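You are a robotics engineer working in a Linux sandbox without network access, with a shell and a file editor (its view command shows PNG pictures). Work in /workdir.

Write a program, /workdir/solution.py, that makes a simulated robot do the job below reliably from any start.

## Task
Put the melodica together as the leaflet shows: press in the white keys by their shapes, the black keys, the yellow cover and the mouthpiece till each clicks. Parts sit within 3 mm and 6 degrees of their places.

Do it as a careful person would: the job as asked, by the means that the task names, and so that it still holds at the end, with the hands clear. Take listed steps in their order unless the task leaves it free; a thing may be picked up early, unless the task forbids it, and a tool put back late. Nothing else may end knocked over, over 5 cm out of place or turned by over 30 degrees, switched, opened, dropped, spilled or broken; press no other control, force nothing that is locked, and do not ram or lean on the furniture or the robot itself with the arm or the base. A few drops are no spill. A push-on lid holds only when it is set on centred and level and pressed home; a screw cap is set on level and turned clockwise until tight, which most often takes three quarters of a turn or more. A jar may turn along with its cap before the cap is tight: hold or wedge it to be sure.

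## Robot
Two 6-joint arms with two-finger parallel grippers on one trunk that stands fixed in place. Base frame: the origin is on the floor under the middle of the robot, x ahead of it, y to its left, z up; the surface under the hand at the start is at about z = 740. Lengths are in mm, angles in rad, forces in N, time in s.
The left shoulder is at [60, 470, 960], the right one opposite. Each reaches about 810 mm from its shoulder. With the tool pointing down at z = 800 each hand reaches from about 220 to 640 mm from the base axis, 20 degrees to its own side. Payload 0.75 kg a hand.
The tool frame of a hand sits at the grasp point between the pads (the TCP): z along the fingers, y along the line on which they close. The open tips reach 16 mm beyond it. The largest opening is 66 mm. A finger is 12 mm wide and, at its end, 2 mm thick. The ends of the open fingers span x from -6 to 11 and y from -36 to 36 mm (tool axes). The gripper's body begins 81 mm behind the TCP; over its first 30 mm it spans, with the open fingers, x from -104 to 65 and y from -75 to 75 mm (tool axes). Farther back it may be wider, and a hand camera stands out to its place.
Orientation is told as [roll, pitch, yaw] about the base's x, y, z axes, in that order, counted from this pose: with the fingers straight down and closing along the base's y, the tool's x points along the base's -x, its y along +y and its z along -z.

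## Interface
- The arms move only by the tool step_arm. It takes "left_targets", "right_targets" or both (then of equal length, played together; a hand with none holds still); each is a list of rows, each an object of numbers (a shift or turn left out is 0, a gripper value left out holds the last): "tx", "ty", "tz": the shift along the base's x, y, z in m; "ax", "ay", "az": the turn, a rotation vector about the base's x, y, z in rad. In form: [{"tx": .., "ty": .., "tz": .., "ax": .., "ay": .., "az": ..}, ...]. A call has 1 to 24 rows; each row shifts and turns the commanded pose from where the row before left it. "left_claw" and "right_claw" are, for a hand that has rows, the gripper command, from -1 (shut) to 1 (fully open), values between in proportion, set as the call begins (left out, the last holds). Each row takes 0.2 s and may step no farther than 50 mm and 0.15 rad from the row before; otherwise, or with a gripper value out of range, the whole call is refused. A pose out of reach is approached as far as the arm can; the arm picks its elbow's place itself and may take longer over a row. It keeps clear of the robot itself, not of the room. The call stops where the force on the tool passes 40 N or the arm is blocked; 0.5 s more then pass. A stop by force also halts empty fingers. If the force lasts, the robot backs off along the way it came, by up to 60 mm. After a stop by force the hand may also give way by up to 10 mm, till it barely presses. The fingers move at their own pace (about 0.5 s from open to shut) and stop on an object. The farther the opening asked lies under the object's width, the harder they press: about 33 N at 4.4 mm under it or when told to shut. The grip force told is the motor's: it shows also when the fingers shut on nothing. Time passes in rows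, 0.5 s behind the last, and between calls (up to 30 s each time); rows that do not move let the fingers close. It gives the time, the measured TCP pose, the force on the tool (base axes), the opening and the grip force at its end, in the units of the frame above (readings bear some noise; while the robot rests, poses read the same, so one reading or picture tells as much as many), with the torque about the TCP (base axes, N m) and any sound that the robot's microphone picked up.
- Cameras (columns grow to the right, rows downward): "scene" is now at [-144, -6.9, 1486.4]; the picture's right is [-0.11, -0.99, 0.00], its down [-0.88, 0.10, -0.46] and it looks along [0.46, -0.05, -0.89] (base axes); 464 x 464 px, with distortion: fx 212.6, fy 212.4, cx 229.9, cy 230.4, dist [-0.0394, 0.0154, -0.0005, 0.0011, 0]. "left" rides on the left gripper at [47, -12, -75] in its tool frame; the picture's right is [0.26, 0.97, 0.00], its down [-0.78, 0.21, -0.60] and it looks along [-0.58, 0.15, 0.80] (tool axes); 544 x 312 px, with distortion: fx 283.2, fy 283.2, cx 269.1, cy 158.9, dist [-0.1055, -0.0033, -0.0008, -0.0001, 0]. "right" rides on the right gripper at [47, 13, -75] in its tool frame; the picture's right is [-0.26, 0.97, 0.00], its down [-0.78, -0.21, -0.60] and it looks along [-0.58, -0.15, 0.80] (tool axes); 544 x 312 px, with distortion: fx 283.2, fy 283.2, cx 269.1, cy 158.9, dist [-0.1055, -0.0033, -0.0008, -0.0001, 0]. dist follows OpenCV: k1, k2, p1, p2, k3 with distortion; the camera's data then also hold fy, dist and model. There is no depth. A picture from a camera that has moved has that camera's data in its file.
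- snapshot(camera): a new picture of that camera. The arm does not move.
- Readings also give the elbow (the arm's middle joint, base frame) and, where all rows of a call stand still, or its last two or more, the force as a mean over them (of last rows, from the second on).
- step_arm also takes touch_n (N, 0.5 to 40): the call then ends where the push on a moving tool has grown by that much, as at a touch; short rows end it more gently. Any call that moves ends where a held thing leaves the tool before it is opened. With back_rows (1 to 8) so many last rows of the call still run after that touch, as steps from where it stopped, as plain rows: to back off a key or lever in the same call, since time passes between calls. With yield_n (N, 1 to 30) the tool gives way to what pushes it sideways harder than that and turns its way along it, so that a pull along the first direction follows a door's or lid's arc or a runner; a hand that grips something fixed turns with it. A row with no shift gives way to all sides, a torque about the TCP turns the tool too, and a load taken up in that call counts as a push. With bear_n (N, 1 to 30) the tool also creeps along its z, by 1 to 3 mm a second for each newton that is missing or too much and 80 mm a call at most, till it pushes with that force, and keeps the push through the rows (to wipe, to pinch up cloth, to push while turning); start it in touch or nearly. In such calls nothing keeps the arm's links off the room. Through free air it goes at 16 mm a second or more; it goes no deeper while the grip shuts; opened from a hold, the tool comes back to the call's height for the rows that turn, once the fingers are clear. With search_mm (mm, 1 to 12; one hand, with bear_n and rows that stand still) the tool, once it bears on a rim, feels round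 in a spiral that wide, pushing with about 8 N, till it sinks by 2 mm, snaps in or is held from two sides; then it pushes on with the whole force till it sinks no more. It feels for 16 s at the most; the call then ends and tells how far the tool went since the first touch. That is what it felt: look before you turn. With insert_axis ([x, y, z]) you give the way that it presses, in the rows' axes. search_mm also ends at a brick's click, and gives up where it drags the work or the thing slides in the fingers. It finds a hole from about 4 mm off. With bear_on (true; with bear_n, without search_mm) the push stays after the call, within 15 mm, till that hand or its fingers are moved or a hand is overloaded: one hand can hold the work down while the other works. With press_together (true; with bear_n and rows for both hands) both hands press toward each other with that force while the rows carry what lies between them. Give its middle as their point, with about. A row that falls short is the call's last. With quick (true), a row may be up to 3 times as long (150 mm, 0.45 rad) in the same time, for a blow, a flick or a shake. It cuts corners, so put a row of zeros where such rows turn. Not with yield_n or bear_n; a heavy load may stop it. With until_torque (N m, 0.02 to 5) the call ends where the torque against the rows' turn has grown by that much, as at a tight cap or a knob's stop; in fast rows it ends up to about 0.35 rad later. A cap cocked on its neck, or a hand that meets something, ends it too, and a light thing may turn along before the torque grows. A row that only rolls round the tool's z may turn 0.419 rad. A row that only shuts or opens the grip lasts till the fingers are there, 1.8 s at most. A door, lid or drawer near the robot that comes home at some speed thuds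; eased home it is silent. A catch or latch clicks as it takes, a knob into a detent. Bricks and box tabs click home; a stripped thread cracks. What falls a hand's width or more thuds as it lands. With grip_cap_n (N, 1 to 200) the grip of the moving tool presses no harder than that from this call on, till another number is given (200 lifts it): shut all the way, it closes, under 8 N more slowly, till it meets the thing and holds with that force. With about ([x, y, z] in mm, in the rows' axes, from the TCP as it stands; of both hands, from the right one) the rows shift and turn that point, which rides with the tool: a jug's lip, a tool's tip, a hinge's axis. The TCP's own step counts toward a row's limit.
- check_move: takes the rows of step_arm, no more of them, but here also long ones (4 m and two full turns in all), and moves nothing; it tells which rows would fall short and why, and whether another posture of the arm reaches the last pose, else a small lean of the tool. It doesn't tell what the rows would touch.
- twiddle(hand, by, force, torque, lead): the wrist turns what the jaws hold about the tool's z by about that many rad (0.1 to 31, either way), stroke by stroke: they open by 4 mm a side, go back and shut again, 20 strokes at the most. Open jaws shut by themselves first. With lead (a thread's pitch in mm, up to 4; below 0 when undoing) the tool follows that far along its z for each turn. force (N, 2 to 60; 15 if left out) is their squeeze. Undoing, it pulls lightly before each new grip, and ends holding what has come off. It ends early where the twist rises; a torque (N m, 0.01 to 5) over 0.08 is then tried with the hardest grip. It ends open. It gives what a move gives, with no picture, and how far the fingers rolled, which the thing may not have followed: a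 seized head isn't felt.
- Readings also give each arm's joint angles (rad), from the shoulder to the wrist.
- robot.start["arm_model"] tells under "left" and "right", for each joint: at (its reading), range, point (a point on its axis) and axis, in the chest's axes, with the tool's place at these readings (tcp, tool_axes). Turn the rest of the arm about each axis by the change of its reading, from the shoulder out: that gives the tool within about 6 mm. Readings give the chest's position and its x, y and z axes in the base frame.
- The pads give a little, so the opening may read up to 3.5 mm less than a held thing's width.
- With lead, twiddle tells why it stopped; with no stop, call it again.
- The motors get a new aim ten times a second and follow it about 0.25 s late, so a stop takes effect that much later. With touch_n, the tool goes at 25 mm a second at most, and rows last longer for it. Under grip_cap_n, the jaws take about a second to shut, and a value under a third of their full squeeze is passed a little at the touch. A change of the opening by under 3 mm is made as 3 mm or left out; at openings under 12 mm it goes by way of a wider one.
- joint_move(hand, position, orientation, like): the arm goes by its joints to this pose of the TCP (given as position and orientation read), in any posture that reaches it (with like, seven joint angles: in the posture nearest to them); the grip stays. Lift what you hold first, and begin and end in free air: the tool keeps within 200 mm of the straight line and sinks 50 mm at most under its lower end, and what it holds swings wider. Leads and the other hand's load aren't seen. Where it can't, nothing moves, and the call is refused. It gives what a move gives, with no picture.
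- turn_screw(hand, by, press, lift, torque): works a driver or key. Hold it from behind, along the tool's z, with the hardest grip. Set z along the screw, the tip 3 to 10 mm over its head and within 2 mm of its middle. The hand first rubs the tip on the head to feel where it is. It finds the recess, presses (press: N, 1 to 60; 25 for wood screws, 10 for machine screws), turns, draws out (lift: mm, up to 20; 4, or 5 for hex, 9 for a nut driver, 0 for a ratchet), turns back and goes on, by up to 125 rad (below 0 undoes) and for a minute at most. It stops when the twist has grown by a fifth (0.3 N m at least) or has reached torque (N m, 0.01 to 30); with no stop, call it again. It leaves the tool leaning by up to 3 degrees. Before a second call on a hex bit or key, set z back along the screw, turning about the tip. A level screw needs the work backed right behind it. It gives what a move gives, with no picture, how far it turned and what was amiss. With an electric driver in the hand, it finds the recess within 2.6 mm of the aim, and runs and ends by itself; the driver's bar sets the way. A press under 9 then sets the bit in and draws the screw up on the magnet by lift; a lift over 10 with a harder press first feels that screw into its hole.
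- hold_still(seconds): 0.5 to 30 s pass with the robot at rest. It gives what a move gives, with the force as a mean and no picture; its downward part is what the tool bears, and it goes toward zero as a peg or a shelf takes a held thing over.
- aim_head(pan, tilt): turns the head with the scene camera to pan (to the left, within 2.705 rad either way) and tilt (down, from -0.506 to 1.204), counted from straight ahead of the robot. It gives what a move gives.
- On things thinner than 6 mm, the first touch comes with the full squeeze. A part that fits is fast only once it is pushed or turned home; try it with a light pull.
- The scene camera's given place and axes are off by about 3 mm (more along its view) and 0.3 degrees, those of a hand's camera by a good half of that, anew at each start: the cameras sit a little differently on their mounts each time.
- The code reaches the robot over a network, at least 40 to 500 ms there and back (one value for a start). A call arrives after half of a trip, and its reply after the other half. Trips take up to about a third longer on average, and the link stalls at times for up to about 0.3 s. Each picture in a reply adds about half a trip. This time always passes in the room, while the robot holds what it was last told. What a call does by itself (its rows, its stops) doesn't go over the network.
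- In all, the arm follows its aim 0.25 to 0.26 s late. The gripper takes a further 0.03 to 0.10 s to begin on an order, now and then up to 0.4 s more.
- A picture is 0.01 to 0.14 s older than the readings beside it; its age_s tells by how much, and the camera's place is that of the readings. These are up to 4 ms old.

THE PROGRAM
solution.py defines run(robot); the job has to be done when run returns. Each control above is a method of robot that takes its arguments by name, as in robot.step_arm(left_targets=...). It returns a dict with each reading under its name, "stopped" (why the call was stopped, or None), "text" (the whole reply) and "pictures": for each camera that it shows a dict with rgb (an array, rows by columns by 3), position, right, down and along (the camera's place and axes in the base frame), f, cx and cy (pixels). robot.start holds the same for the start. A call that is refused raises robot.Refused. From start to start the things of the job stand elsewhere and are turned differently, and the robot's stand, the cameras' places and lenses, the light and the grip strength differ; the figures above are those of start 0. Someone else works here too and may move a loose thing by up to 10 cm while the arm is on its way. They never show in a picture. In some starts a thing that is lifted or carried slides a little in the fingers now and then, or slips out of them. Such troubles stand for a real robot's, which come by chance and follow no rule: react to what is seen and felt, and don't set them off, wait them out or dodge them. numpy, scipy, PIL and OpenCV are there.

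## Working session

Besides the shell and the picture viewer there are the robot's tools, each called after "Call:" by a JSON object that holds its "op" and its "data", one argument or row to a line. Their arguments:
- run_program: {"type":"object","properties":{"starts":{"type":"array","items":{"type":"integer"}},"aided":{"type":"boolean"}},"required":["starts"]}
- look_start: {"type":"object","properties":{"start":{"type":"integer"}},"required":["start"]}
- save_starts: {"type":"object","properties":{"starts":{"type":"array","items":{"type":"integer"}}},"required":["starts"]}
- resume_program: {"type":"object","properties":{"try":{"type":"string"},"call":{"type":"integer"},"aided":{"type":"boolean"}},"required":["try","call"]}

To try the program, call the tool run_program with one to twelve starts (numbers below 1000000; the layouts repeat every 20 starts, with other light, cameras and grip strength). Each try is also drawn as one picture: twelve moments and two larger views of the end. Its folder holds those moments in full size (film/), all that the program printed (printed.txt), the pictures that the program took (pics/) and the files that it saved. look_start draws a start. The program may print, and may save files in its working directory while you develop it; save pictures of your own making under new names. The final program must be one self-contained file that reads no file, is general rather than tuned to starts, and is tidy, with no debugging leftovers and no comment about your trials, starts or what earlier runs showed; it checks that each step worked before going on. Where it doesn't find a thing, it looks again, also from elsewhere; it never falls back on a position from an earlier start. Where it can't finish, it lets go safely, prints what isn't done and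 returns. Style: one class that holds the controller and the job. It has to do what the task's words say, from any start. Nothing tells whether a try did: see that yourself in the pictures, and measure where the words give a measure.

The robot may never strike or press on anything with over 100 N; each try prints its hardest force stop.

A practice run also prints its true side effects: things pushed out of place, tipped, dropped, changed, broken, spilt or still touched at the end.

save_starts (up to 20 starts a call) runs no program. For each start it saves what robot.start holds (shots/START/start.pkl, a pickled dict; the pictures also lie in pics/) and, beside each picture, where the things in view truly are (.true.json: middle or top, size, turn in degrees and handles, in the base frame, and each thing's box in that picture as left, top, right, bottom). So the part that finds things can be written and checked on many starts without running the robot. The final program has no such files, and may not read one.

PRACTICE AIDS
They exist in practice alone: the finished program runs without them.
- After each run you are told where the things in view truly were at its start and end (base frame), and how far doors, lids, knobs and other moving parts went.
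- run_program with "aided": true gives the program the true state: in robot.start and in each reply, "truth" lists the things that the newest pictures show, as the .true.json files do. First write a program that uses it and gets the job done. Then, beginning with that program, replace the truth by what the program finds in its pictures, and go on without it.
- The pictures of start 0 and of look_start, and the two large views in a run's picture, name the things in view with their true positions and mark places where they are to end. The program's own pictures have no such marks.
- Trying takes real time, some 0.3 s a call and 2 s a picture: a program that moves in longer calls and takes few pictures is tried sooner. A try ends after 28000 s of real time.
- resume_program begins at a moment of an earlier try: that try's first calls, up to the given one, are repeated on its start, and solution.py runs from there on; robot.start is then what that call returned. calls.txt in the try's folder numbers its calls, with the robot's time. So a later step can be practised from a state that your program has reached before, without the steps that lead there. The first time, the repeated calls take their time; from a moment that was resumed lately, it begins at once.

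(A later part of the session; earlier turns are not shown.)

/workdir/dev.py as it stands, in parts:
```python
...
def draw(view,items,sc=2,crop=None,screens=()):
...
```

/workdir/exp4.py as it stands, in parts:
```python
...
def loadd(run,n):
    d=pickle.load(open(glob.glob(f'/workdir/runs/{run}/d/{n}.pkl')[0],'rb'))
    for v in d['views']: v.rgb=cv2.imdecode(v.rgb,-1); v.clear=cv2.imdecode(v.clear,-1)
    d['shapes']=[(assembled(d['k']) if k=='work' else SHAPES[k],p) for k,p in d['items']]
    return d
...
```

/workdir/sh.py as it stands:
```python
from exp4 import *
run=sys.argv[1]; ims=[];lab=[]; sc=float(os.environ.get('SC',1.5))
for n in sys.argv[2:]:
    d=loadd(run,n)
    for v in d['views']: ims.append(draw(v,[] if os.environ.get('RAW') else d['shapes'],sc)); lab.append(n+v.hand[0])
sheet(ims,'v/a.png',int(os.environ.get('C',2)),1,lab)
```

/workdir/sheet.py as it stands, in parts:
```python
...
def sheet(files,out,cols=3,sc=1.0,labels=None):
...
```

```bash
cd /workdir && cat src/p5_controller.py
```

```text
# ---------------------------------------------------------------- the robot's own errors

# Shift and turn of the arm's foot, joint offsets, and the joints' give per N m.
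ERROR_SPREAD = np.r_[5, 5, 0.7, np.array([0.4, 0.4, 0.1, 0.8, 0.7, 0.5, 2.5, 2.5, 2.5]) * DEG,
                     np.array([0.001, 0.03, 0.05, 0.2, 0.2, 0.001]) * DEG]
# Offset of the command, sag per N m, dead band, dead band per N m, and a local remainder.
DRIVE_MEAN = np.r_[np.zeros(6), np.array([0, -0.3, -4, 0, 0, 0, 2.5, 8, 6, 3.5, 3, 2.5, 0, 1.0, 0, 0, 0, 0]) / 1000,
                   np.zeros(6)]
DRIVE_SPREAD = np.r_[[4.0] * 3, [0.012] * 3,
                     np.array([0.01, 1, 3, 5, 5, 0.01, 1.5, 4, 3, 1, 1.5, 1, 0.01, 0.5, 0.5, 0.01, 0.01, 0.01]) / 1000,
                     [0.0015] * 6]
JITTER = np.r_[[0.5] * 3, [0.002] * 3]
# Pushing: the joints' stiffness in N mm per rad, the forces tried in turn, and one push's course.
JOINT_STIFFNESS = np.array([50, 265, 227, 78, 37, 10.4]) * 1000
FORCES = (7, 12, 17, 23, 29, 35, 42)
PULSE, SHORT_PULSE = (0.2, 0.4, 0.6, 1, 1, 1, 0.5, 0.15, 0), (0.5, 1, 1, 1, 0.3, 0)


def true_tool(hand, errors, q):
    """Where the tool really is when the motors read q."""
    return untwist(errors[:6]) @ forward(hand, q + errors[6:12] + errors[12:] * weight_torque(q))[0]


def motor_angles(hand, errors, tool):
    """What the motors read when the tool really is at these poses."""
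    q = backward(hand, inverse(untwist(errors[:6])) @ tool) - errors[6:12]
    return q - errors[12:] * weight_torque(q)


def step_between(a, b):
    """Shift and turn, in the base's axes, that lead from one pose to another."""
    return np.r_[b[:3, 3] - a[:3, 3], twist(b @ inverse(a))[3:]]


def jacobian(hand, q):
    tools = forward(hand, q + 1e-5 * np.vstack([np.zeros(6), np.eye(6)]))[0]
    return np.array([step_between(tools[0], tool) for tool in tools[1:]]).T / 1e-5


def drive_terms(q, way):
    """Rows that turn the drive model into each joint's lead of command over reading."""
    load = weight_torque(q)
    return np.hstack([np.diag(load), np.diag(way), np.diag(way * np.abs(load)), np.eye(6)])


def solve_least_squares(residual, start, spread, rounds=6):
    """Gauss-Newton with soft outlier weights, and a prior of the given spread about the start."""
    x = np.zeros(len(start))
    for done in range(rounds):
        now = residual(start + x * spread)
        slopes = np.array([residual(start + (x + 1e-3 * axis) * spread) - now
                           for axis in np.eye(len(x))]).T / 1e-3
        weight = 1 / (1 + (now / 3) ** 2) if done > 1 else np.ones(len(now))
        x -= np.linalg.solve(slopes.T @ (slopes * weight[:, None]) + np.eye(len(x)),
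                             slopes.T @ (weight * now) + x)
    return start + x * spread


REST = {hand: backward(hand, tool_pose((330, 400 * SIDE[hand], 940))) for hand in HANDS}


def effort_between(a, b):
    """About how far, in mm, some point of the arm moves from one posture to another."""
    return norm((a - b) * [520, 520, 400, 230, 230, 120], axis=-1)


class Assembler:
    """Drives both arms and puts the melodica together."""

    def __init__(self, robot):
        self.robot = robot
        self.reading = robot.start
        self.table = 740.0
        self.arms = {}
        for hand in HANDS:
            picture = robot.start["pictures"][hand]
            tool = self.read_tool(hand)
            mount = inverse(tool) @ camera_pose(picture)
            q = backward(hand, tool)
            self.arms[hand] = Record(
                q=q, way=np.zeros(6), errors=np.zeros(len(ERROR_SPREAD)),
                command=forward(hand, q + drive_terms(q, np.zeros(6)) @ DRIVE_MEAN[6:])[0],
                drive=DRIVE_MEAN.copy(), drive_cover=np.diag(DRIVE_SPREAD ** 2),
                told_mount=mount, mount=mount, lens=lens_of(picture), size=picture["rgb"].shape, gain=np.ones(3),
                held=None, grip_force=FULL_GRIP, offers=None)
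        self.clicks, self.attempts = 0, collections.Counter()
        self.body = self.home = self.mat = self.standing = None
        self.leaflet_solids = []
        self.body_astray, self.doubts = False, []
        self.racks, self.parts, self.seated, self.stands = [], [], [], {}
        self.fixtures = list(TRUNK)
        self.dice = np.random.default_rng(0)

    # ------------------------------------------------------------ readings

    def read_tool(self, hand):
        return tool_pose(self.reading[hand + "_position"], self.reading[hand + "_orientation"])

    def tool(self, hand):
        return true_tool(hand, self.arms[hand].errors, self.arms[hand].q)

    def joints_for(self, hand, tool):
        return motor_angles(hand, self.arms[hand].errors, tool)

    def opening(self, hand):
        return self.reading[hand + "_width"]

    def look(self, hand):
        """A picture from a hand's camera, with the fingers masked and the camera's true pose."""
        arm = self.arms[hand]
        picture = self.robot.snapshot(camera=hand)["pictures"][hand]
        arm.q = backward(hand, camera_pose(picture) @ inverse(arm.told_mount))
        tool = self.tool(hand)
        view = view_of(picture, arm.gain, arm.lens, tool @ arm.mount,
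                       [placed(one, tool) for one in finger_solids(self.opening(hand))]
                       + [placed(one, self.tool(OTHER[hand])) for one in hand_solids(OTHER[hand], self.opening(OTHER[hand]))])
        view.hand, view.tool, view.q, view.opening = hand, tool, arm.q, self.opening(hand)
        return view

    def blank_view(self, hand):
        """A view without a picture, to try out what a hand's camera would see past its open fingers."""
        arm = self.arms[hand]
        return view_of({"rgb": np.zeros(arm.size)}, 1, arm.lens, arm.mount, finger_solids(FULL_OPENING))

    def overview(self, picture=None):
        """A picture from the scene camera, with the robot masked."""
        picture = picture or self.robot.snapshot(camera="scene")["pictures"]["scene"]
        return view_of(picture, balance([picture["rgb"]]), lens_of(picture), camera_pose(picture),
                       TRUNK + self.leaflet_solids + self.arm_obstacles("left") + self.arm_obstacles("right"))

    # ------------------------------------------------------------ driving

    def send(self, commands, **options):
        """Take the hands' commanded poses through these poses, one a row."""
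        rows = {}
        for hand, poses in commands.items():
            steps = [step_between(a, b) for a, b in zip([self.arms[hand].command, *poses], poses)]
            rows[hand + "_targets"] = [
                dict(zip(("tx", "ty", "tz", "ax", "ay", "az"), map(float, step / [1e3, 1e3, 1e3, 1, 1, 1])))
                for step in steps]
        self.reading = self.robot.step_arm(**rows, **options)
        self.clicks += any(line.startswith("heard") and ("snap" in line or "click" in line)
                           for line in self.reading["text"].splitlines())
        for hand, poses in commands.items():
            self.arms[hand].command, self.arms[hand].q = poses[-1], backward(hand, self.read_tool(hand))
        upset = HANDS if self.reading["stopped"] else commands if "short by" in self.reading["text"] else ()
        for hand in upset:
            self.forget_command(hand)
        if upset: self.note("UPSET", self.reading["stopped"])
        for hand, arm in self.arms.items():
            if arm.held and self.opening(hand) < 4:
                arm.held = None
                self.doubts.append(self.tool(hand)[:3, 3])
                raise Setback("the part slipped out of the fingers")
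        return not upset

    def forget_command(self, hand):
        """The robot has moved the commanded pose by itself: start again from the reading."""
        arm = self.arms[hand]
        arm.way = np.zeros(6)
        arm.command = self.command_for(hand, arm.q, arm.way)
        arm.drive_cover[:6, :6] += np.diag(DRIVE_SPREAD[:6] ** 2)

    def command_for(self, hand, q, way):
        """The commanded pose that brings joints, moving this way, to rest at q."""
        return forward(hand, q + drive_terms(q, way) @ self.arms[hand].drive[6:])[0]

    def learn_drive(self, hand, way, travel, doubt):
        """Kalman update of sag and friction from the joints that have just slid to rest."""
        arm = self.arms[hand]
        keep = np.r_[np.ones(24), [np.exp(-travel / 0.3)] * 6]
        arm.drive *= keep
        arm.drive_cover = arm.drive_cover * np.outer(keep, keep) + np.diag(DRIVE_SPREAD ** 2 * (1.0002 - keep ** 2))
        slid = np.abs(way) > 0.99
        rows = np.hstack([np.linalg.inv(jacobian(hand, arm.q)), drive_terms(arm.q, way)])[slid]
        jitter = rows[:, :6] * JITTER
        surprise = (backward(hand, arm.command) - arm.q)[slid] - rows @ arm.drive
        spread = rows @ arm.drive_cover @ rows.T + jitter @ jitter.T + np.eye(len(rows)) * (0.0012 * doubt) ** 2
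        gain = arm.drive_cover @ rows.T @ np.linalg.inv(spread)
        limit = 3 * np.sqrt(np.diag(spread))
        arm.drive += gain @ np.clip(surprise, -limit, limit)
        arm.drive_cover -= gain @ rows @ arm.drive_cover
        arm.command = pose(arm.command[:3, 3] - arm.drive[:3],
                           pose(turn=-arm.drive[3:6])[:3, :3] @ arm.command[:3, :3])
        arm.drive[:6] = 0

    def follow(self, paths, rest=1, free=True, **options):
        """Move the joints through paths, one point a row, making up for sag and friction."""
        count = max(len(path) for path in paths.values()) + rest
        commands, starts, runs = {}, {}, {}
        for hand, path in paths.items():
            arm = self.arms[hand]
            starts[hand], runs[hand], commands[hand] = arm.q, np.zeros(6), []
            for before, q in zip([arm.q, *path], path):
                runs[hand] = np.where(runs[hand] * (q - before) >= 0, runs[hand], 0) + q - before
                arm.way = np.clip(runs[hand] / 0.0015, -1, 1)
                commands[hand].append(self.command_for(hand, q, arm.way))
            commands[hand] += commands[hand][-1:] * (count - len(path))
        commands = self.within_row_limits(commands, 2.9 if options.get("quick") else 1.0)
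        count = len(next(iter(commands.values())))
        for rows in np.array_split(np.arange(count), (count + 23) // 24):
            if not self.send({hand: [poses[i] for i in rows] for hand, poses in commands.items()}, **options):
                return False
        if free:
            for hand in paths:
                moved, way = self.arms[hand].q - starts[hand], self.arms[hand].way
                way = np.where((np.abs(way) < 0.99) & (np.abs(moved) > 0.003) & (np.abs(moved) < 0.02), np.sign(moved), way)
                self.learn_drive(hand, way, norm(moved), 4.0 if options.get("quick") else 1.0)
        return True

    def within_row_limits(self, commands, scale):
        """The same commands, with rows that are too long cut up."""
        result = {hand: [self.arms[hand].command] for hand in commands}
        for poses in zip(*commands.values()):
            gaps = [apart(result[hand][-1], p) for hand, p in zip(commands, poses)]
            pieces = int(max(max(shift / 49, turn / 0.147) for shift, turn in gaps) / scale) + 1
            for hand, p in zip(commands, poses):
                last = result[hand][-1]
                result[hand] += [blend(last, p, (k + 1) / pieces) for k in range(pieces)]
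        return {hand: poses[1:] for hand, poses in result.items()}

    def line(self, hand, goal, pace):
        """Joint path that takes the tool straight to a pose, pace mm a row."""
        start = self.tool(hand)
        shift, turn = apart(start, goal)
        count = int(max(shift, 300 * turn) / pace) + 1
        return self.joints_for(hand, np.array([blend(start, goal, (k + 1) / count) for k in range(count)]))

    def straight(self, hand, goal, pace=12.0, **options):
        return self.follow({hand: self.line(hand, goal, pace)}, **options)

    def timed(self, hand, corners, speed):
        """Rows along a polyline of joint angles, eased in and out."""
        fine = np.vstack([corners[:1]] + [np.linspace(a, b, 21)[1:] for a, b in zip(corners, corners[1:])])
        tools = forward(hand, fine)[0]
        gaps = np.array([apart(a, b) for a, b in zip(tools, tools[1:])])
        effort = np.maximum((gaps / [45, 0.14]).max(1), np.abs(np.diff(fine, axis=0)).max(1) / 0.16)
        done = np.r_[0, np.cumsum(effort + 1e-9)] / speed
        count = int(done[-1]) + 3
        pace = np.minimum(np.minimum(np.arange(1, count + 1) / 2, np.arange(count, 0, -1) ** 2 / 7), 1)
        marks = np.cumsum(pace) / pace.sum() * done[-1]
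        return np.array([np.interp(marks, done, column) for column in fine.T]).T

    def grip(self, hand, opening, rows=2, force=FULL_GRIP):
        options = {hand + "_claw": float(np.clip(2 * opening / FULL_OPENING - 1, -1, 1))}
        if force != self.arms[hand].grip_force:
            options["grip_cap_n"] = self.arms[hand].grip_force = force
        return self.send({hand: [self.arms[hand].command] * rows}, **options)

    # ------------------------------------------------------------ paths

    def true_joints(self, hand, q):
        return q + self.arms[hand].errors[6:12]

    def arm_obstacles(self, hand, q=None):
        """An arm, with what it holds, as solids."""
        arm = self.arms[hand]
        q = arm.q if q is None else q
        solids = [placed(one, untwist(arm.errors[:6]))
                  for one in arm_solids(hand, self.true_joints(hand, q), self.opening(hand))]
        return solids + self.load_solids(hand, true_tool(hand, arm.errors, q))

    def load_solids(self, hand, tool):
        held = self.arms[hand].held
        return [placed(one, tool @ held.pose) for one in SHAPES[held.kind].solids] if held else []

    def clutter(self):
        """The layer over the table in which all the low things lie."""
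        return [box((0, 1200), (-1000, 1000), (600, self.table + 46))]

    def arm_room(self, hand, q, solids, most=30.0, opening=None):
        """How near the arm and its load come to the solids, or the hand to its forearm."""
        arm = self.arms[hand]
        q = self.true_joints(hand, np.reshape(q, (-1, 6)))
        tools, elbows, wrists = forward(hand, q)
        points = np.vstack(hand_points(hand, round(self.opening(hand) if opening is None else opening, -1), False))
        if arm.held:
            points = np.vstack([points, carry(arm.held.pose, SHAPES[arm.held.kind].points[::8])])
        forearms = np.tile(np.eye(4), (len(q), 1, 1))
        forearms[:, :3, 2], forearms[:, :3, 3] = unit(wrists - elbows), elbows
        axis = np.outer(np.linspace(0, FOREARM, 11), UP)
        wrist_bend = np.tile(np.eye(4), (len(q), 1, 1))
        wrist_bend[:, :3, :3] = rotations(1, q[:, 4]) @ rotations(2, q[:, 5])
        wrist_bend = pose((0, 0, FOREARM)) @ wrist_bend @ pose((0, 0, HAND_LENGTH))
        return np.minimum.reduce([
            room(untwist(arm.errors[:6]) @ tools, points, solids, most),
            room(forearms, axis, solids, most + FOREARM_RADIUS) - FOREARM_RADIUS,
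            room(wrist_bend, points[norm(points[:, :2], axis=1) > 60], [FOREARM_SOLID], most) + 10])

    def route(self, hand, goal, margin=22.0):
        """A short polyline of joint angles that leads to the goal clear of everything."""
        start = self.arms[hand].q
        groups = [self.fixtures + self.arm_obstacles(OTHER[hand]), self.clutter()]
        ends = [self.arm_room(hand, [start, goal], solids) for solids in groups]
        known = {}

        def clear(i, j):
            if (i, j) not in known:
                q = np.linspace(nodes[i], nodes[j], int(effort_between(nodes[i], nodes[j]) / 14) + 3)
                away = np.array([effort_between(q, start), effort_between(q, goal)]).T
                known[i, j] = all(
                    (self.arm_room(hand, q[part], solids) >= np.minimum((end - 2 + 0.1 * away[part]).min(1), margin)).all()
                    for part in (np.s_[2::5], np.s_[:]) for solids, end in zip(groups, ends))
            return known[i, j]

        nodes = np.array([start, goal])
        if clear(0, 1):
            return nodes
        tools = forward(hand, np.linspace(start, goal, 5))[0]
        for count in (0, 6, 12):
            shifts = self.dice.uniform((-120, -40, 0), (60, 200, 160), (count, 3)) * self.dice.random((count, 1)) \
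                * [1, SIDE[hand], 1]
            shifts = np.vstack([np.outer((30, 70), UP), shifts])
            between = np.vstack([backward(hand, shifted(tools, shift)) for shift in shifts]
                                + [backward(hand, tools @ pose((0, 0, -60))), *np.linspace([start, goal], REST[hand], 5)[1:]])
            between = between[joint_room(between) > 0.02]
            between = between[self.arm_room(hand, between, groups[0] + groups[1]) > margin]
            nodes, known = np.vstack([start, goal, between]), {(0, 1): False}
            lengths = effort_between(nodes[:, None], nodes[None]) + 40
            for _ in range(400):
                total, before = dijkstra(lengths, indices=0, return_predecessors=True)
                if np.isinf(total[1]):
                    break
                path = [1]
                while path[0]:
                    path.insert(0, before[path[0]])
                blocked = next((pair for pair in zip(path, path[1:]) if not clear(*pair)), None)
                if blocked is None:
                    return nodes[path]
                lengths[blocked] = 0
        return None

    def travel(self, hand, tool):
        """Take a hand to a pose through free air; the other hand, if empty, makes way for it."""
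        goal, other = self.joints_for(hand, tool), OTHER[hand]
        if joint_room(goal) <= 0:
            raise Setback("the %s hand does not reach there" % hand)
        idle = not self.arms[other].held and effort_between(self.arms[other].q, REST[other]) > 20
        if idle and self.arm_room(hand, goal, self.arm_obstacles(other))[0] < 20:
            self.make_way(other, self.arm_obstacles(hand, goal))
        corners = self.route(hand, goal)
        if corners is None and idle:
            self.drive(other, self.route(other, REST[other]))
            corners = self.route(hand, goal)
        self.drive(hand, corners)

    def drive(self, hand, corners):
        if corners is None:
            raise Setback("there is no way for the %s hand" % hand)
        if not self.follow({hand: self.timed(hand, corners, 1.1 if self.arms[hand].held else 1.6)}, quick=True):
            raise Setback("the %s hand was stopped on its way" % hand)

    def make_way(self, hand, solids):
        """Draw a hand back toward its resting place till it is well clear of the solids."""
        stops = np.linspace(self.arms[hand].q, REST[hand], 6)[1:]
        solids = solids + self.arm_obstacles(OTHER[hand])
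        free = (self.arm_room(hand, stops, solids, 70) > 60) & (self.arm_room(hand, stops, self.fixtures + self.clutter()) > 22)
        self.drive(hand, self.route(hand, stops[free][0] if free.any() else REST[hand]))

    def park(self, hand):
        if effort_between(self.arms[hand].q, REST[hand]) > 20:
            self.travel(hand, true_tool(hand, self.arms[hand].errors, REST[hand]))

    def downward(self, count, lean):
        """So many random poses whose z points down, leaning by up to lean."""
        heading, spin = self.dice.uniform(-np.pi, np.pi, (2, count))
        return leaning(heading, lean * np.sqrt(self.dice.random(count)), spin)

    def viewpoints(self, hand, targets, distances, lean, most=250, solids=()):
        """Free tool poses whose camera looks down on one of the targets, leaning by up to lean."""
        count = 12 * most
        cameras = self.downward(count, lean)
        cameras[:, :3, 3] = (self.dice.choice(np.reshape(targets, (-1, 3)), count)
                             - cameras[:, :3, :3] @ [0, -0.2, 1] * self.dice.uniform(*distances, (count, 1)))
        tools = cameras @ inverse(self.arms[hand].mount)
        tools = tools[joint_room(self.joints_for(hand, tools)) > 0.1][:most]
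        solids = [*self.fixtures, *self.clutter(), *solids]
        return tools[self.arm_room(hand, self.joints_for(hand, tools), solids) > 22]

    def tour(self, hand, tools):
        """Pictures from those of the tool poses that can be reached, the nearest one first."""
        views, tools = [], list(tools)
        while tools:
            efforts = effort_between(self.joints_for(hand, np.array(tools)), self.arms[hand].q)
            with contextlib.suppress(Setback):
                self.travel(hand, tools.pop(efforts.argmin()))
                views.append(self.look(hand))
        if not views:
            raise Setback("the %s camera cannot get there" % hand)
        return views

    # ------------------------------------------------------------ calibration

    def fit_mount(self, hand, views):
        """Where the camera sits on the hand, from the outline of its own fingers."""
        arm = self.arms[hand]
        fingers = inverse(arm.told_mount)
        prior = stiffness(2.5, 0.4)
        shapes = [shape_of(finger_blades(view.opening), 2.5, DARK) for view in views]
        for reach in (22, 16, 10, 6, 3, 2, 2):
            information, pull = prior.copy(), -prior @ twist(arm.told_mount @ fingers)
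            for view, shape in zip(views, shapes):
                bare = Record(rgb=view.rgb, lens=arm.lens, pose=np.eye(4), clear=np.full_like(view.clear, 255))
                found = edge_equations(bare, shape, fingers, reach)
                trust = found.weight * (found.edges.points[:, 2] > -28) / len(views) * 8 \
                    / (1 + (found.offset / (0.4 * reach)) ** 2) ** 2
                information += found.rows.T @ (found.rows * trust[:, None])
                pull += found.rows.T @ (trust * found.offset)
            fingers = fingers @ untwist(np.linalg.solve(information, pull))
        arm.mount = inverse(fingers)

    def fit_lens(self, hand, matches):
        """Focal length and centre of a hand's camera, from its pictures of the holes."""
        arm = self.arms[hand]

        def residual(change):
            lens = arm.lens + np.r_[change[0], change, np.zeros(4)]
            gaps = []
            for match in matches:
                match.relative, match.information = fit_points(lens, match.relative, match.points, match.pixels)
                gaps.append((project(lens, carry(match.relative, match.points)) - match.pixels).ravel())
            return np.concatenate(gaps) / 0.2

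        change = solve_least_squares(residual, np.zeros(3), np.full(3, 1.5), 3)
        residual(change)
        arm.lens = arm.lens + np.r_[change[0], change, np.zeros(4)]

    def fit_arms(self, matches):
        """Both arms' errors and the body's pose, from how the cameras saw the hole plate."""
        size = len(ERROR_SPREAD)
        whiten = {hand: [np.linalg.cholesky(np.linalg.inv(
            0.04 * np.linalg.inv(match.information) + np.linalg.inv(stiffness(0.2, 0.05)))).T
            for match in matches[hand]] for hand in HANDS}

        def residual(x):
            body, gaps = flat_pose(*x[-4:]), []
            for k, hand in enumerate(HANDS):
                errors, nudge = np.split(x[k * (size + 6):(k + 1) * (size + 6)], [size])
                cameras = true_tool(hand, errors, np.array([match.q for match in matches[hand]])) \
                    @ untwist(nudge) @ self.arms[hand].mount
                gaps += [w @ twist(inverse(camera @ match.relative) @ body)
                         for w, camera, match in zip(whiten[hand], cameras, matches[hand])]
            return np.concatenate(gaps)

        spread = np.r_[np.tile(np.r_[ERROR_SPREAD, [0.4] * 3, [0.15 * DEG] * 3], 2), 10, 10, 0.5, 0.1]
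        start = np.r_[np.zeros(len(spread) - 4), self.body[:3, 3], yaw_of(self.body)]
        x = solve_least_squares(residual, start, spread)
        self.note("arms", norm(residual(x).reshape(-1, 6), axis=1), np.abs((x - start) / spread)[:-4].max())
        if (norm(residual(x).reshape(-1, 6), axis=1) > 9).sum() > 1 or np.abs((x - start) / spread)[:-4].max() > 4.5:
            raise Setback("the pictures of the body do not agree")
        for k, hand in enumerate(HANDS):
            arm = self.arms[hand]
            arm.errors, nudge = np.split(x[k * (size + 6):(k + 1) * (size + 6)], [size])
            arm.mount = untwist(nudge) @ arm.mount
        self.body = self.home = flat_pose(*x[-4:])
        self.table = x[-2]

    def calibrate(self):
        """Show the hole plate to each hand's camera from all round, and fit cameras and arms to it.

        The hands take two turns each, so that it shows if the body is moved meanwhile.
        """
        self.survey()
        views = {hand: [] for hand in HANDS}
        for (count, opening), hand in itertools.product(((8, FULL_OPENING), (2, 25)), HANDS):
            self.grip(hand, FULL_OPENING, 1)
            tools = self.viewpoints(hand, carry(self.body, PLATE_Z * UP), (170, 330), 0.75)
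            views[hand] += self.tour(hand, tools[far_apart(self.joints_for(hand, tools) * [3, 2, 1.5, 1, 1, 0.6], count)])
            if opening < FULL_OPENING:
                self.grip(hand, opening, 3)
                views[hand].append(self.look(hand))
            self.park(hand)
        spots = {hand: [dark_spots(view) for view in views[hand]] for hand in HANDS}
        options = []
        for body in (self.body, self.body @ pose(turn=np.pi * UP)):
            matches = {hand: [match for match in map(functools.partial(match_holes, body=body, slack=60),
                                                     views[hand], spots[hand]) if match] for hand in HANDS}
            options.append((min(map(len, matches.values())), body, matches))
        count, body, matches = max(options, key=lambda option: option[0])
        self.note("holes", [o[0] for o in options], [[len(m.pixels) for m in ms] for ms in matches.values()])
        if count < 6:
            raise Setback("the body's holes were not made out")
        self.body = body
        for hand in HANDS:
            self.fit_lens(hand, matches[hand])
            self.fit_mount(hand, views[hand] + 2 * views[hand][-1:])
            self.arms[hand].gain *= balance([view.rgb for view in views[hand]])
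        self.fit_arms(matches)
```

```bash
cd /workdir && SC=1.4 python sh.py 035_start46 405 410 && grep -n "grip_cap\|^def \|^class " exp4.py | head -30
```

```text
4:def fmt(a):
9:def state(s): return {k:v for k,v in vars(s).items() if k not in('robot','reading')}
10:class X(Assembler):
28:def resumed(robot,run,n):
34:def loadd(run,n):
39:def midway(robot,run,mark,n):
43:def verdict(s):
```

View /workdir/v/a.png

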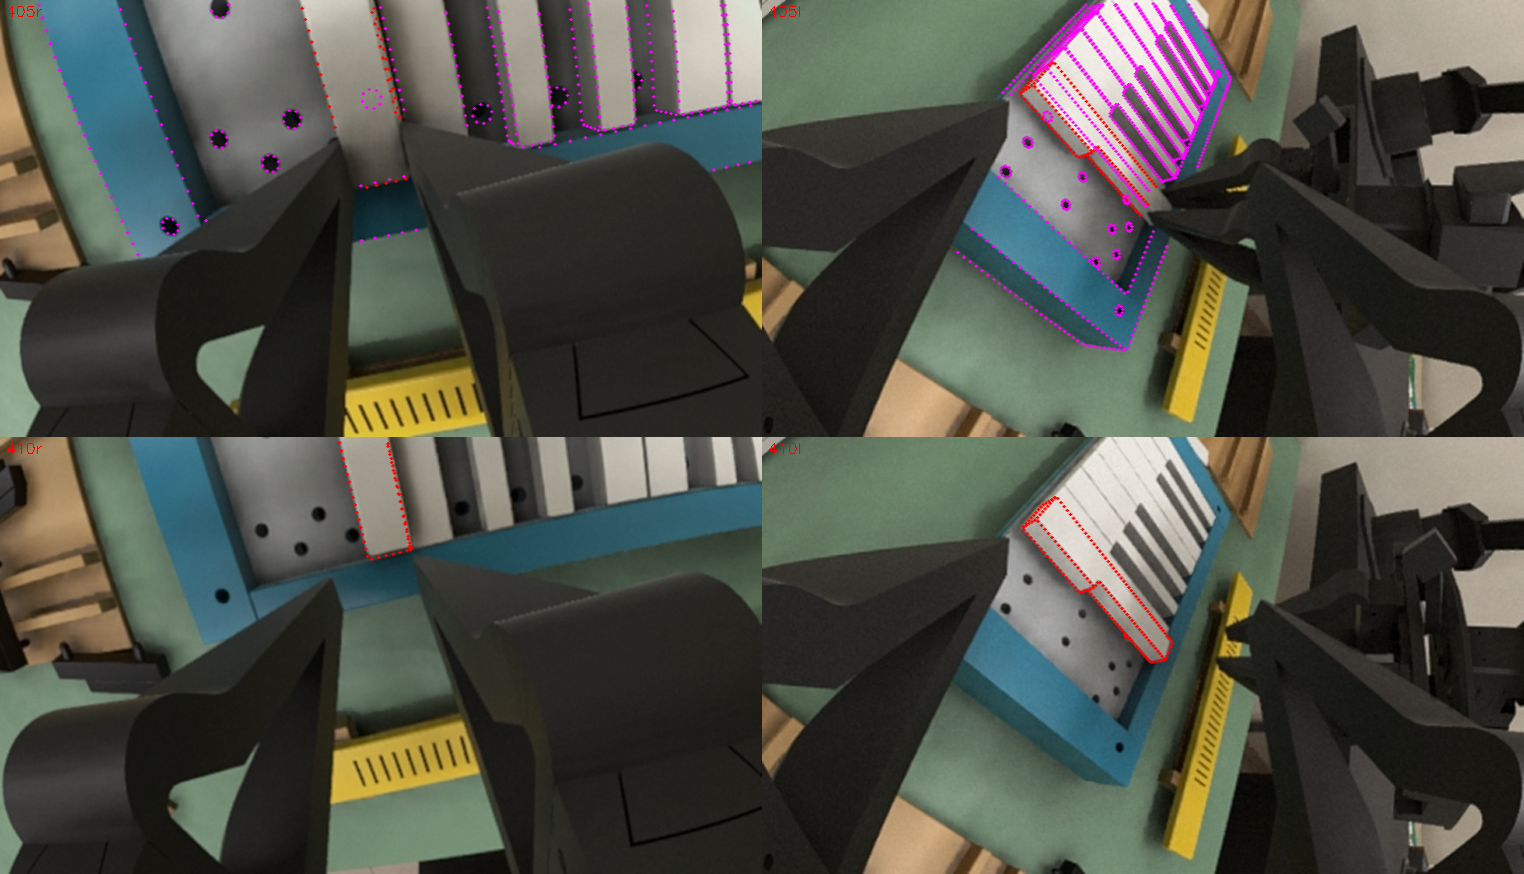

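```bash
cd /workdir && cat exp4.py && sed -n 1,60p exp3.py && cat > z1.py <<'E'
from exp4 import *
ims=[]
for n,i,(x0,y0,x1,y1) in (('410',1,(170,25,310,175)),('410',0,(215,0,355,150)),('509',0,None),('509',1,None)) if 0 else (('410',1,(170,25,310,175)),('410',0,(215,0,355,150))):
    d=loadd('035_start46',n); v=d['views'][i]
    for sh in ([],d['shapes']):
        im=draw(v,sh,4); ims.append(im[y0*4:y1*4,x0*4:x1*4])
sheet(ims,'v/a.png',2,1,['']*4)
E
python z1.py
```

```text
from exp3 import *
import dev,os
dev.U=U
def fmt(a):
    if isinstance(a,(float,np.floating)): return '%.2f'%a
    if isinstance(a,np.ndarray): return '['+' '.join('%.1f'%x for x in a.ravel())+']'
    if isinstance(a,(list,tuple)): return '('+' '.join(map(fmt,a))+')'
    return str(a)
def state(s): return {k:v for k,v in vars(s).items() if k not in('robot','reading')}
class X(Assembler):
    def note(s,*a,pic=None,views=None):
        n=s.robot.n
        print('#%d t%.0f'%(n,s.reading['time_s']),*map(fmt,a),file=open('trace.txt','a'))
        if a[0]=='SETBACK': print('#%d k%d'%(n,len(s.seated)),a[1],file=open('setbacks.txt','a'))
        if pic:
            os.makedirs('d',exist_ok=True); names={id(v):k for k,v in SHAPES.items()}
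            V=[Record(**vars(v)|dict(rgb=cv2.imencode('.png',v.rgb)[1],clear=cv2.imencode('.png',v.clear)[1])) for v in pic[0]]
            pickle.dump(dict(views=V,items=[(names.get(id(sh),'work'),p) for sh,p in pic[1]],k=len(s.seated),body=s.body,held={h:s.arms[h].held for h in HANDS},tools={h:s.tool(h) for h in HANDS}),open('d/%d.pkl'%n,'wb'))
        if views: pickle.dump(dict(views=views,things=list(s.robot.things.values()),state=state(s),n=n),open('scan%s.pkl'%(n if s.seated or s.racks else ''),'wb'))
    def mark(s):
        os.makedirs('st',exist_ok=True); pickle.dump(state(s),open('st/%d.pkl'%s.robot.n,'wb')); s.note('MARK',len(s.seated),'cpu',time.process_time())
    def mount(s,kind,seat):
        s.mark(); Assembler.mount(s,kind,seat)
    def go_on(s,upto=19,tries=8):
        trouble=None
        for kind,seat in JOB[len(s.seated):upto]: trouble=trouble or s.persist(tries,s.mount,kind,seat)
        s.mark(); s.finish(trouble)
def resumed(robot,run,n):
    s=X.__new__(X); vars(s).update(pickle.load(open(f'/workdir/runs/{run}/st/{n}.pkl','rb'))); s.robot=Spy(robot); s.robot.n=n
    s.reading=robot.start
    for a in s.arms.values(): a.size=(312,544,3)
    if 'left_width' not in s.reading: s.reading=s.robot.hold_still(seconds=0.5)
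    return s
def loadd(run,n):
    d=pickle.load(open(glob.glob(f'/workdir/runs/{run}/d/{n}.pkl')[0],'rb'))
    for v in d['views']: v.rgb=cv2.imdecode(v.rgb,-1); v.clear=cv2.imdecode(v.clear,-1)
    d['shapes']=[(assembled(d['k']) if k=='work' else SHAPES[k],p) for k,p in d['items']]
    return d
def midway(robot,run,mark,n):
    s=resumed(robot,run,mark); d=loadd(run,n); s.body=d['body']; s.robot.n=n; s.reading=s.robot.hold_still(seconds=0.5)
    for h in HANDS: s.arms[h].held=d['held'][h]; s.arms[h].q=backward(h,s.read_tool(h)); s.forget_command(h)
    return s
def verdict(s):
    T=s.robot.snapshot(camera='scene').get('truth')
    if not T or not s.seated: return
    pickle.dump(T,open('end.pkl','wb'))
    T=[t for t in T if t['name'].endswith(('key','cover','mouthpiece'))]; B=np.array([t['centre'] for t in T])
    C=np.array([carry(s.body@p.pose,(SHAPES[p.kind].corners.min(0)+SHAPES[p.kind].corners.max(0))/2) for p in s.seated]); i=cKDTree(B).query(C)[1]
    E=(B[i]-C)@s.body[:3,:3]; E-=np.median(E,0)
    print('END',' '.join('%s%.0f,%.0f,%.0f/%d'%(p.kind[0],*e,T[j]['tilt']) for p,e,j in zip(s.seated,E,i) if abs(e).max()>1.3 or T[j]['tilt']>0 or p.kind in STANDS))
from dev import *
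import traceback
U=np.array([1,1,1,57.3,57.3,57.3])
class Spy:
    def __init__(s,r): s.r=r; s.start=r.start; s.Refused=r.Refused; s.f=open('texts.txt','w'); s.n=0; s.things={}
    def __getattr__(s,k):
        def f(**kw):
            o=getattr(s.r,k)(**kw); s.n+=1
            if o.get('truth'):
                s.truth=o['truth']
                for t in o['truth']: s.things[t['name'],tuple(np.round(np.array(t['centre'])/3))]=t
            s.f.write('#%d %s %s\n%s\n'%(s.n,k,{a:(len(b) if 'targets' in a else b) for a,b in kw.items()},o['text'] if k!='snapshot' else '')); s.f.flush(); return o
        return f
def im(v): return v.rgb[:,:,::-1].copy()
def loadscan(k):
    d=pickle.load(open(sorted(glob.glob(f'/workdir/runs/*_start{k}/scan.pkl'))[-1],'rb')); s=Assembler.__new__(Assembler); vars(s).update(d['state'])
    s.reading=dict(left_width=66,right_width=66); s.stands={}; s.clicks=0
    for a in s.arms.values(): a.offers=None; a.size=(312,544,3)
    if 'over' in d: s.mark_out([d['over']]); s.leaflet_solids=[placed(LEAFLET,s.leaflet)]; s.fixtures+=s.leaflet_solids
    s.standing=None; s.doubts=[]; s.body_astray=False
    try: s.parts,s.racks=pickle.load(open(f'/workdir/v/found{k}.pkl','rb'))
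    except FileNotFoundError: pass
    for p in s.parts:
        p.failures=0
        if p.kind in STANDS and p.count>100: s.stands[p.kind]=[placed(o,flat_pose(*p.pose[:3,3],yaw_of(p.pose))) for o in STANDS[p.kind]]
    return s,d
```

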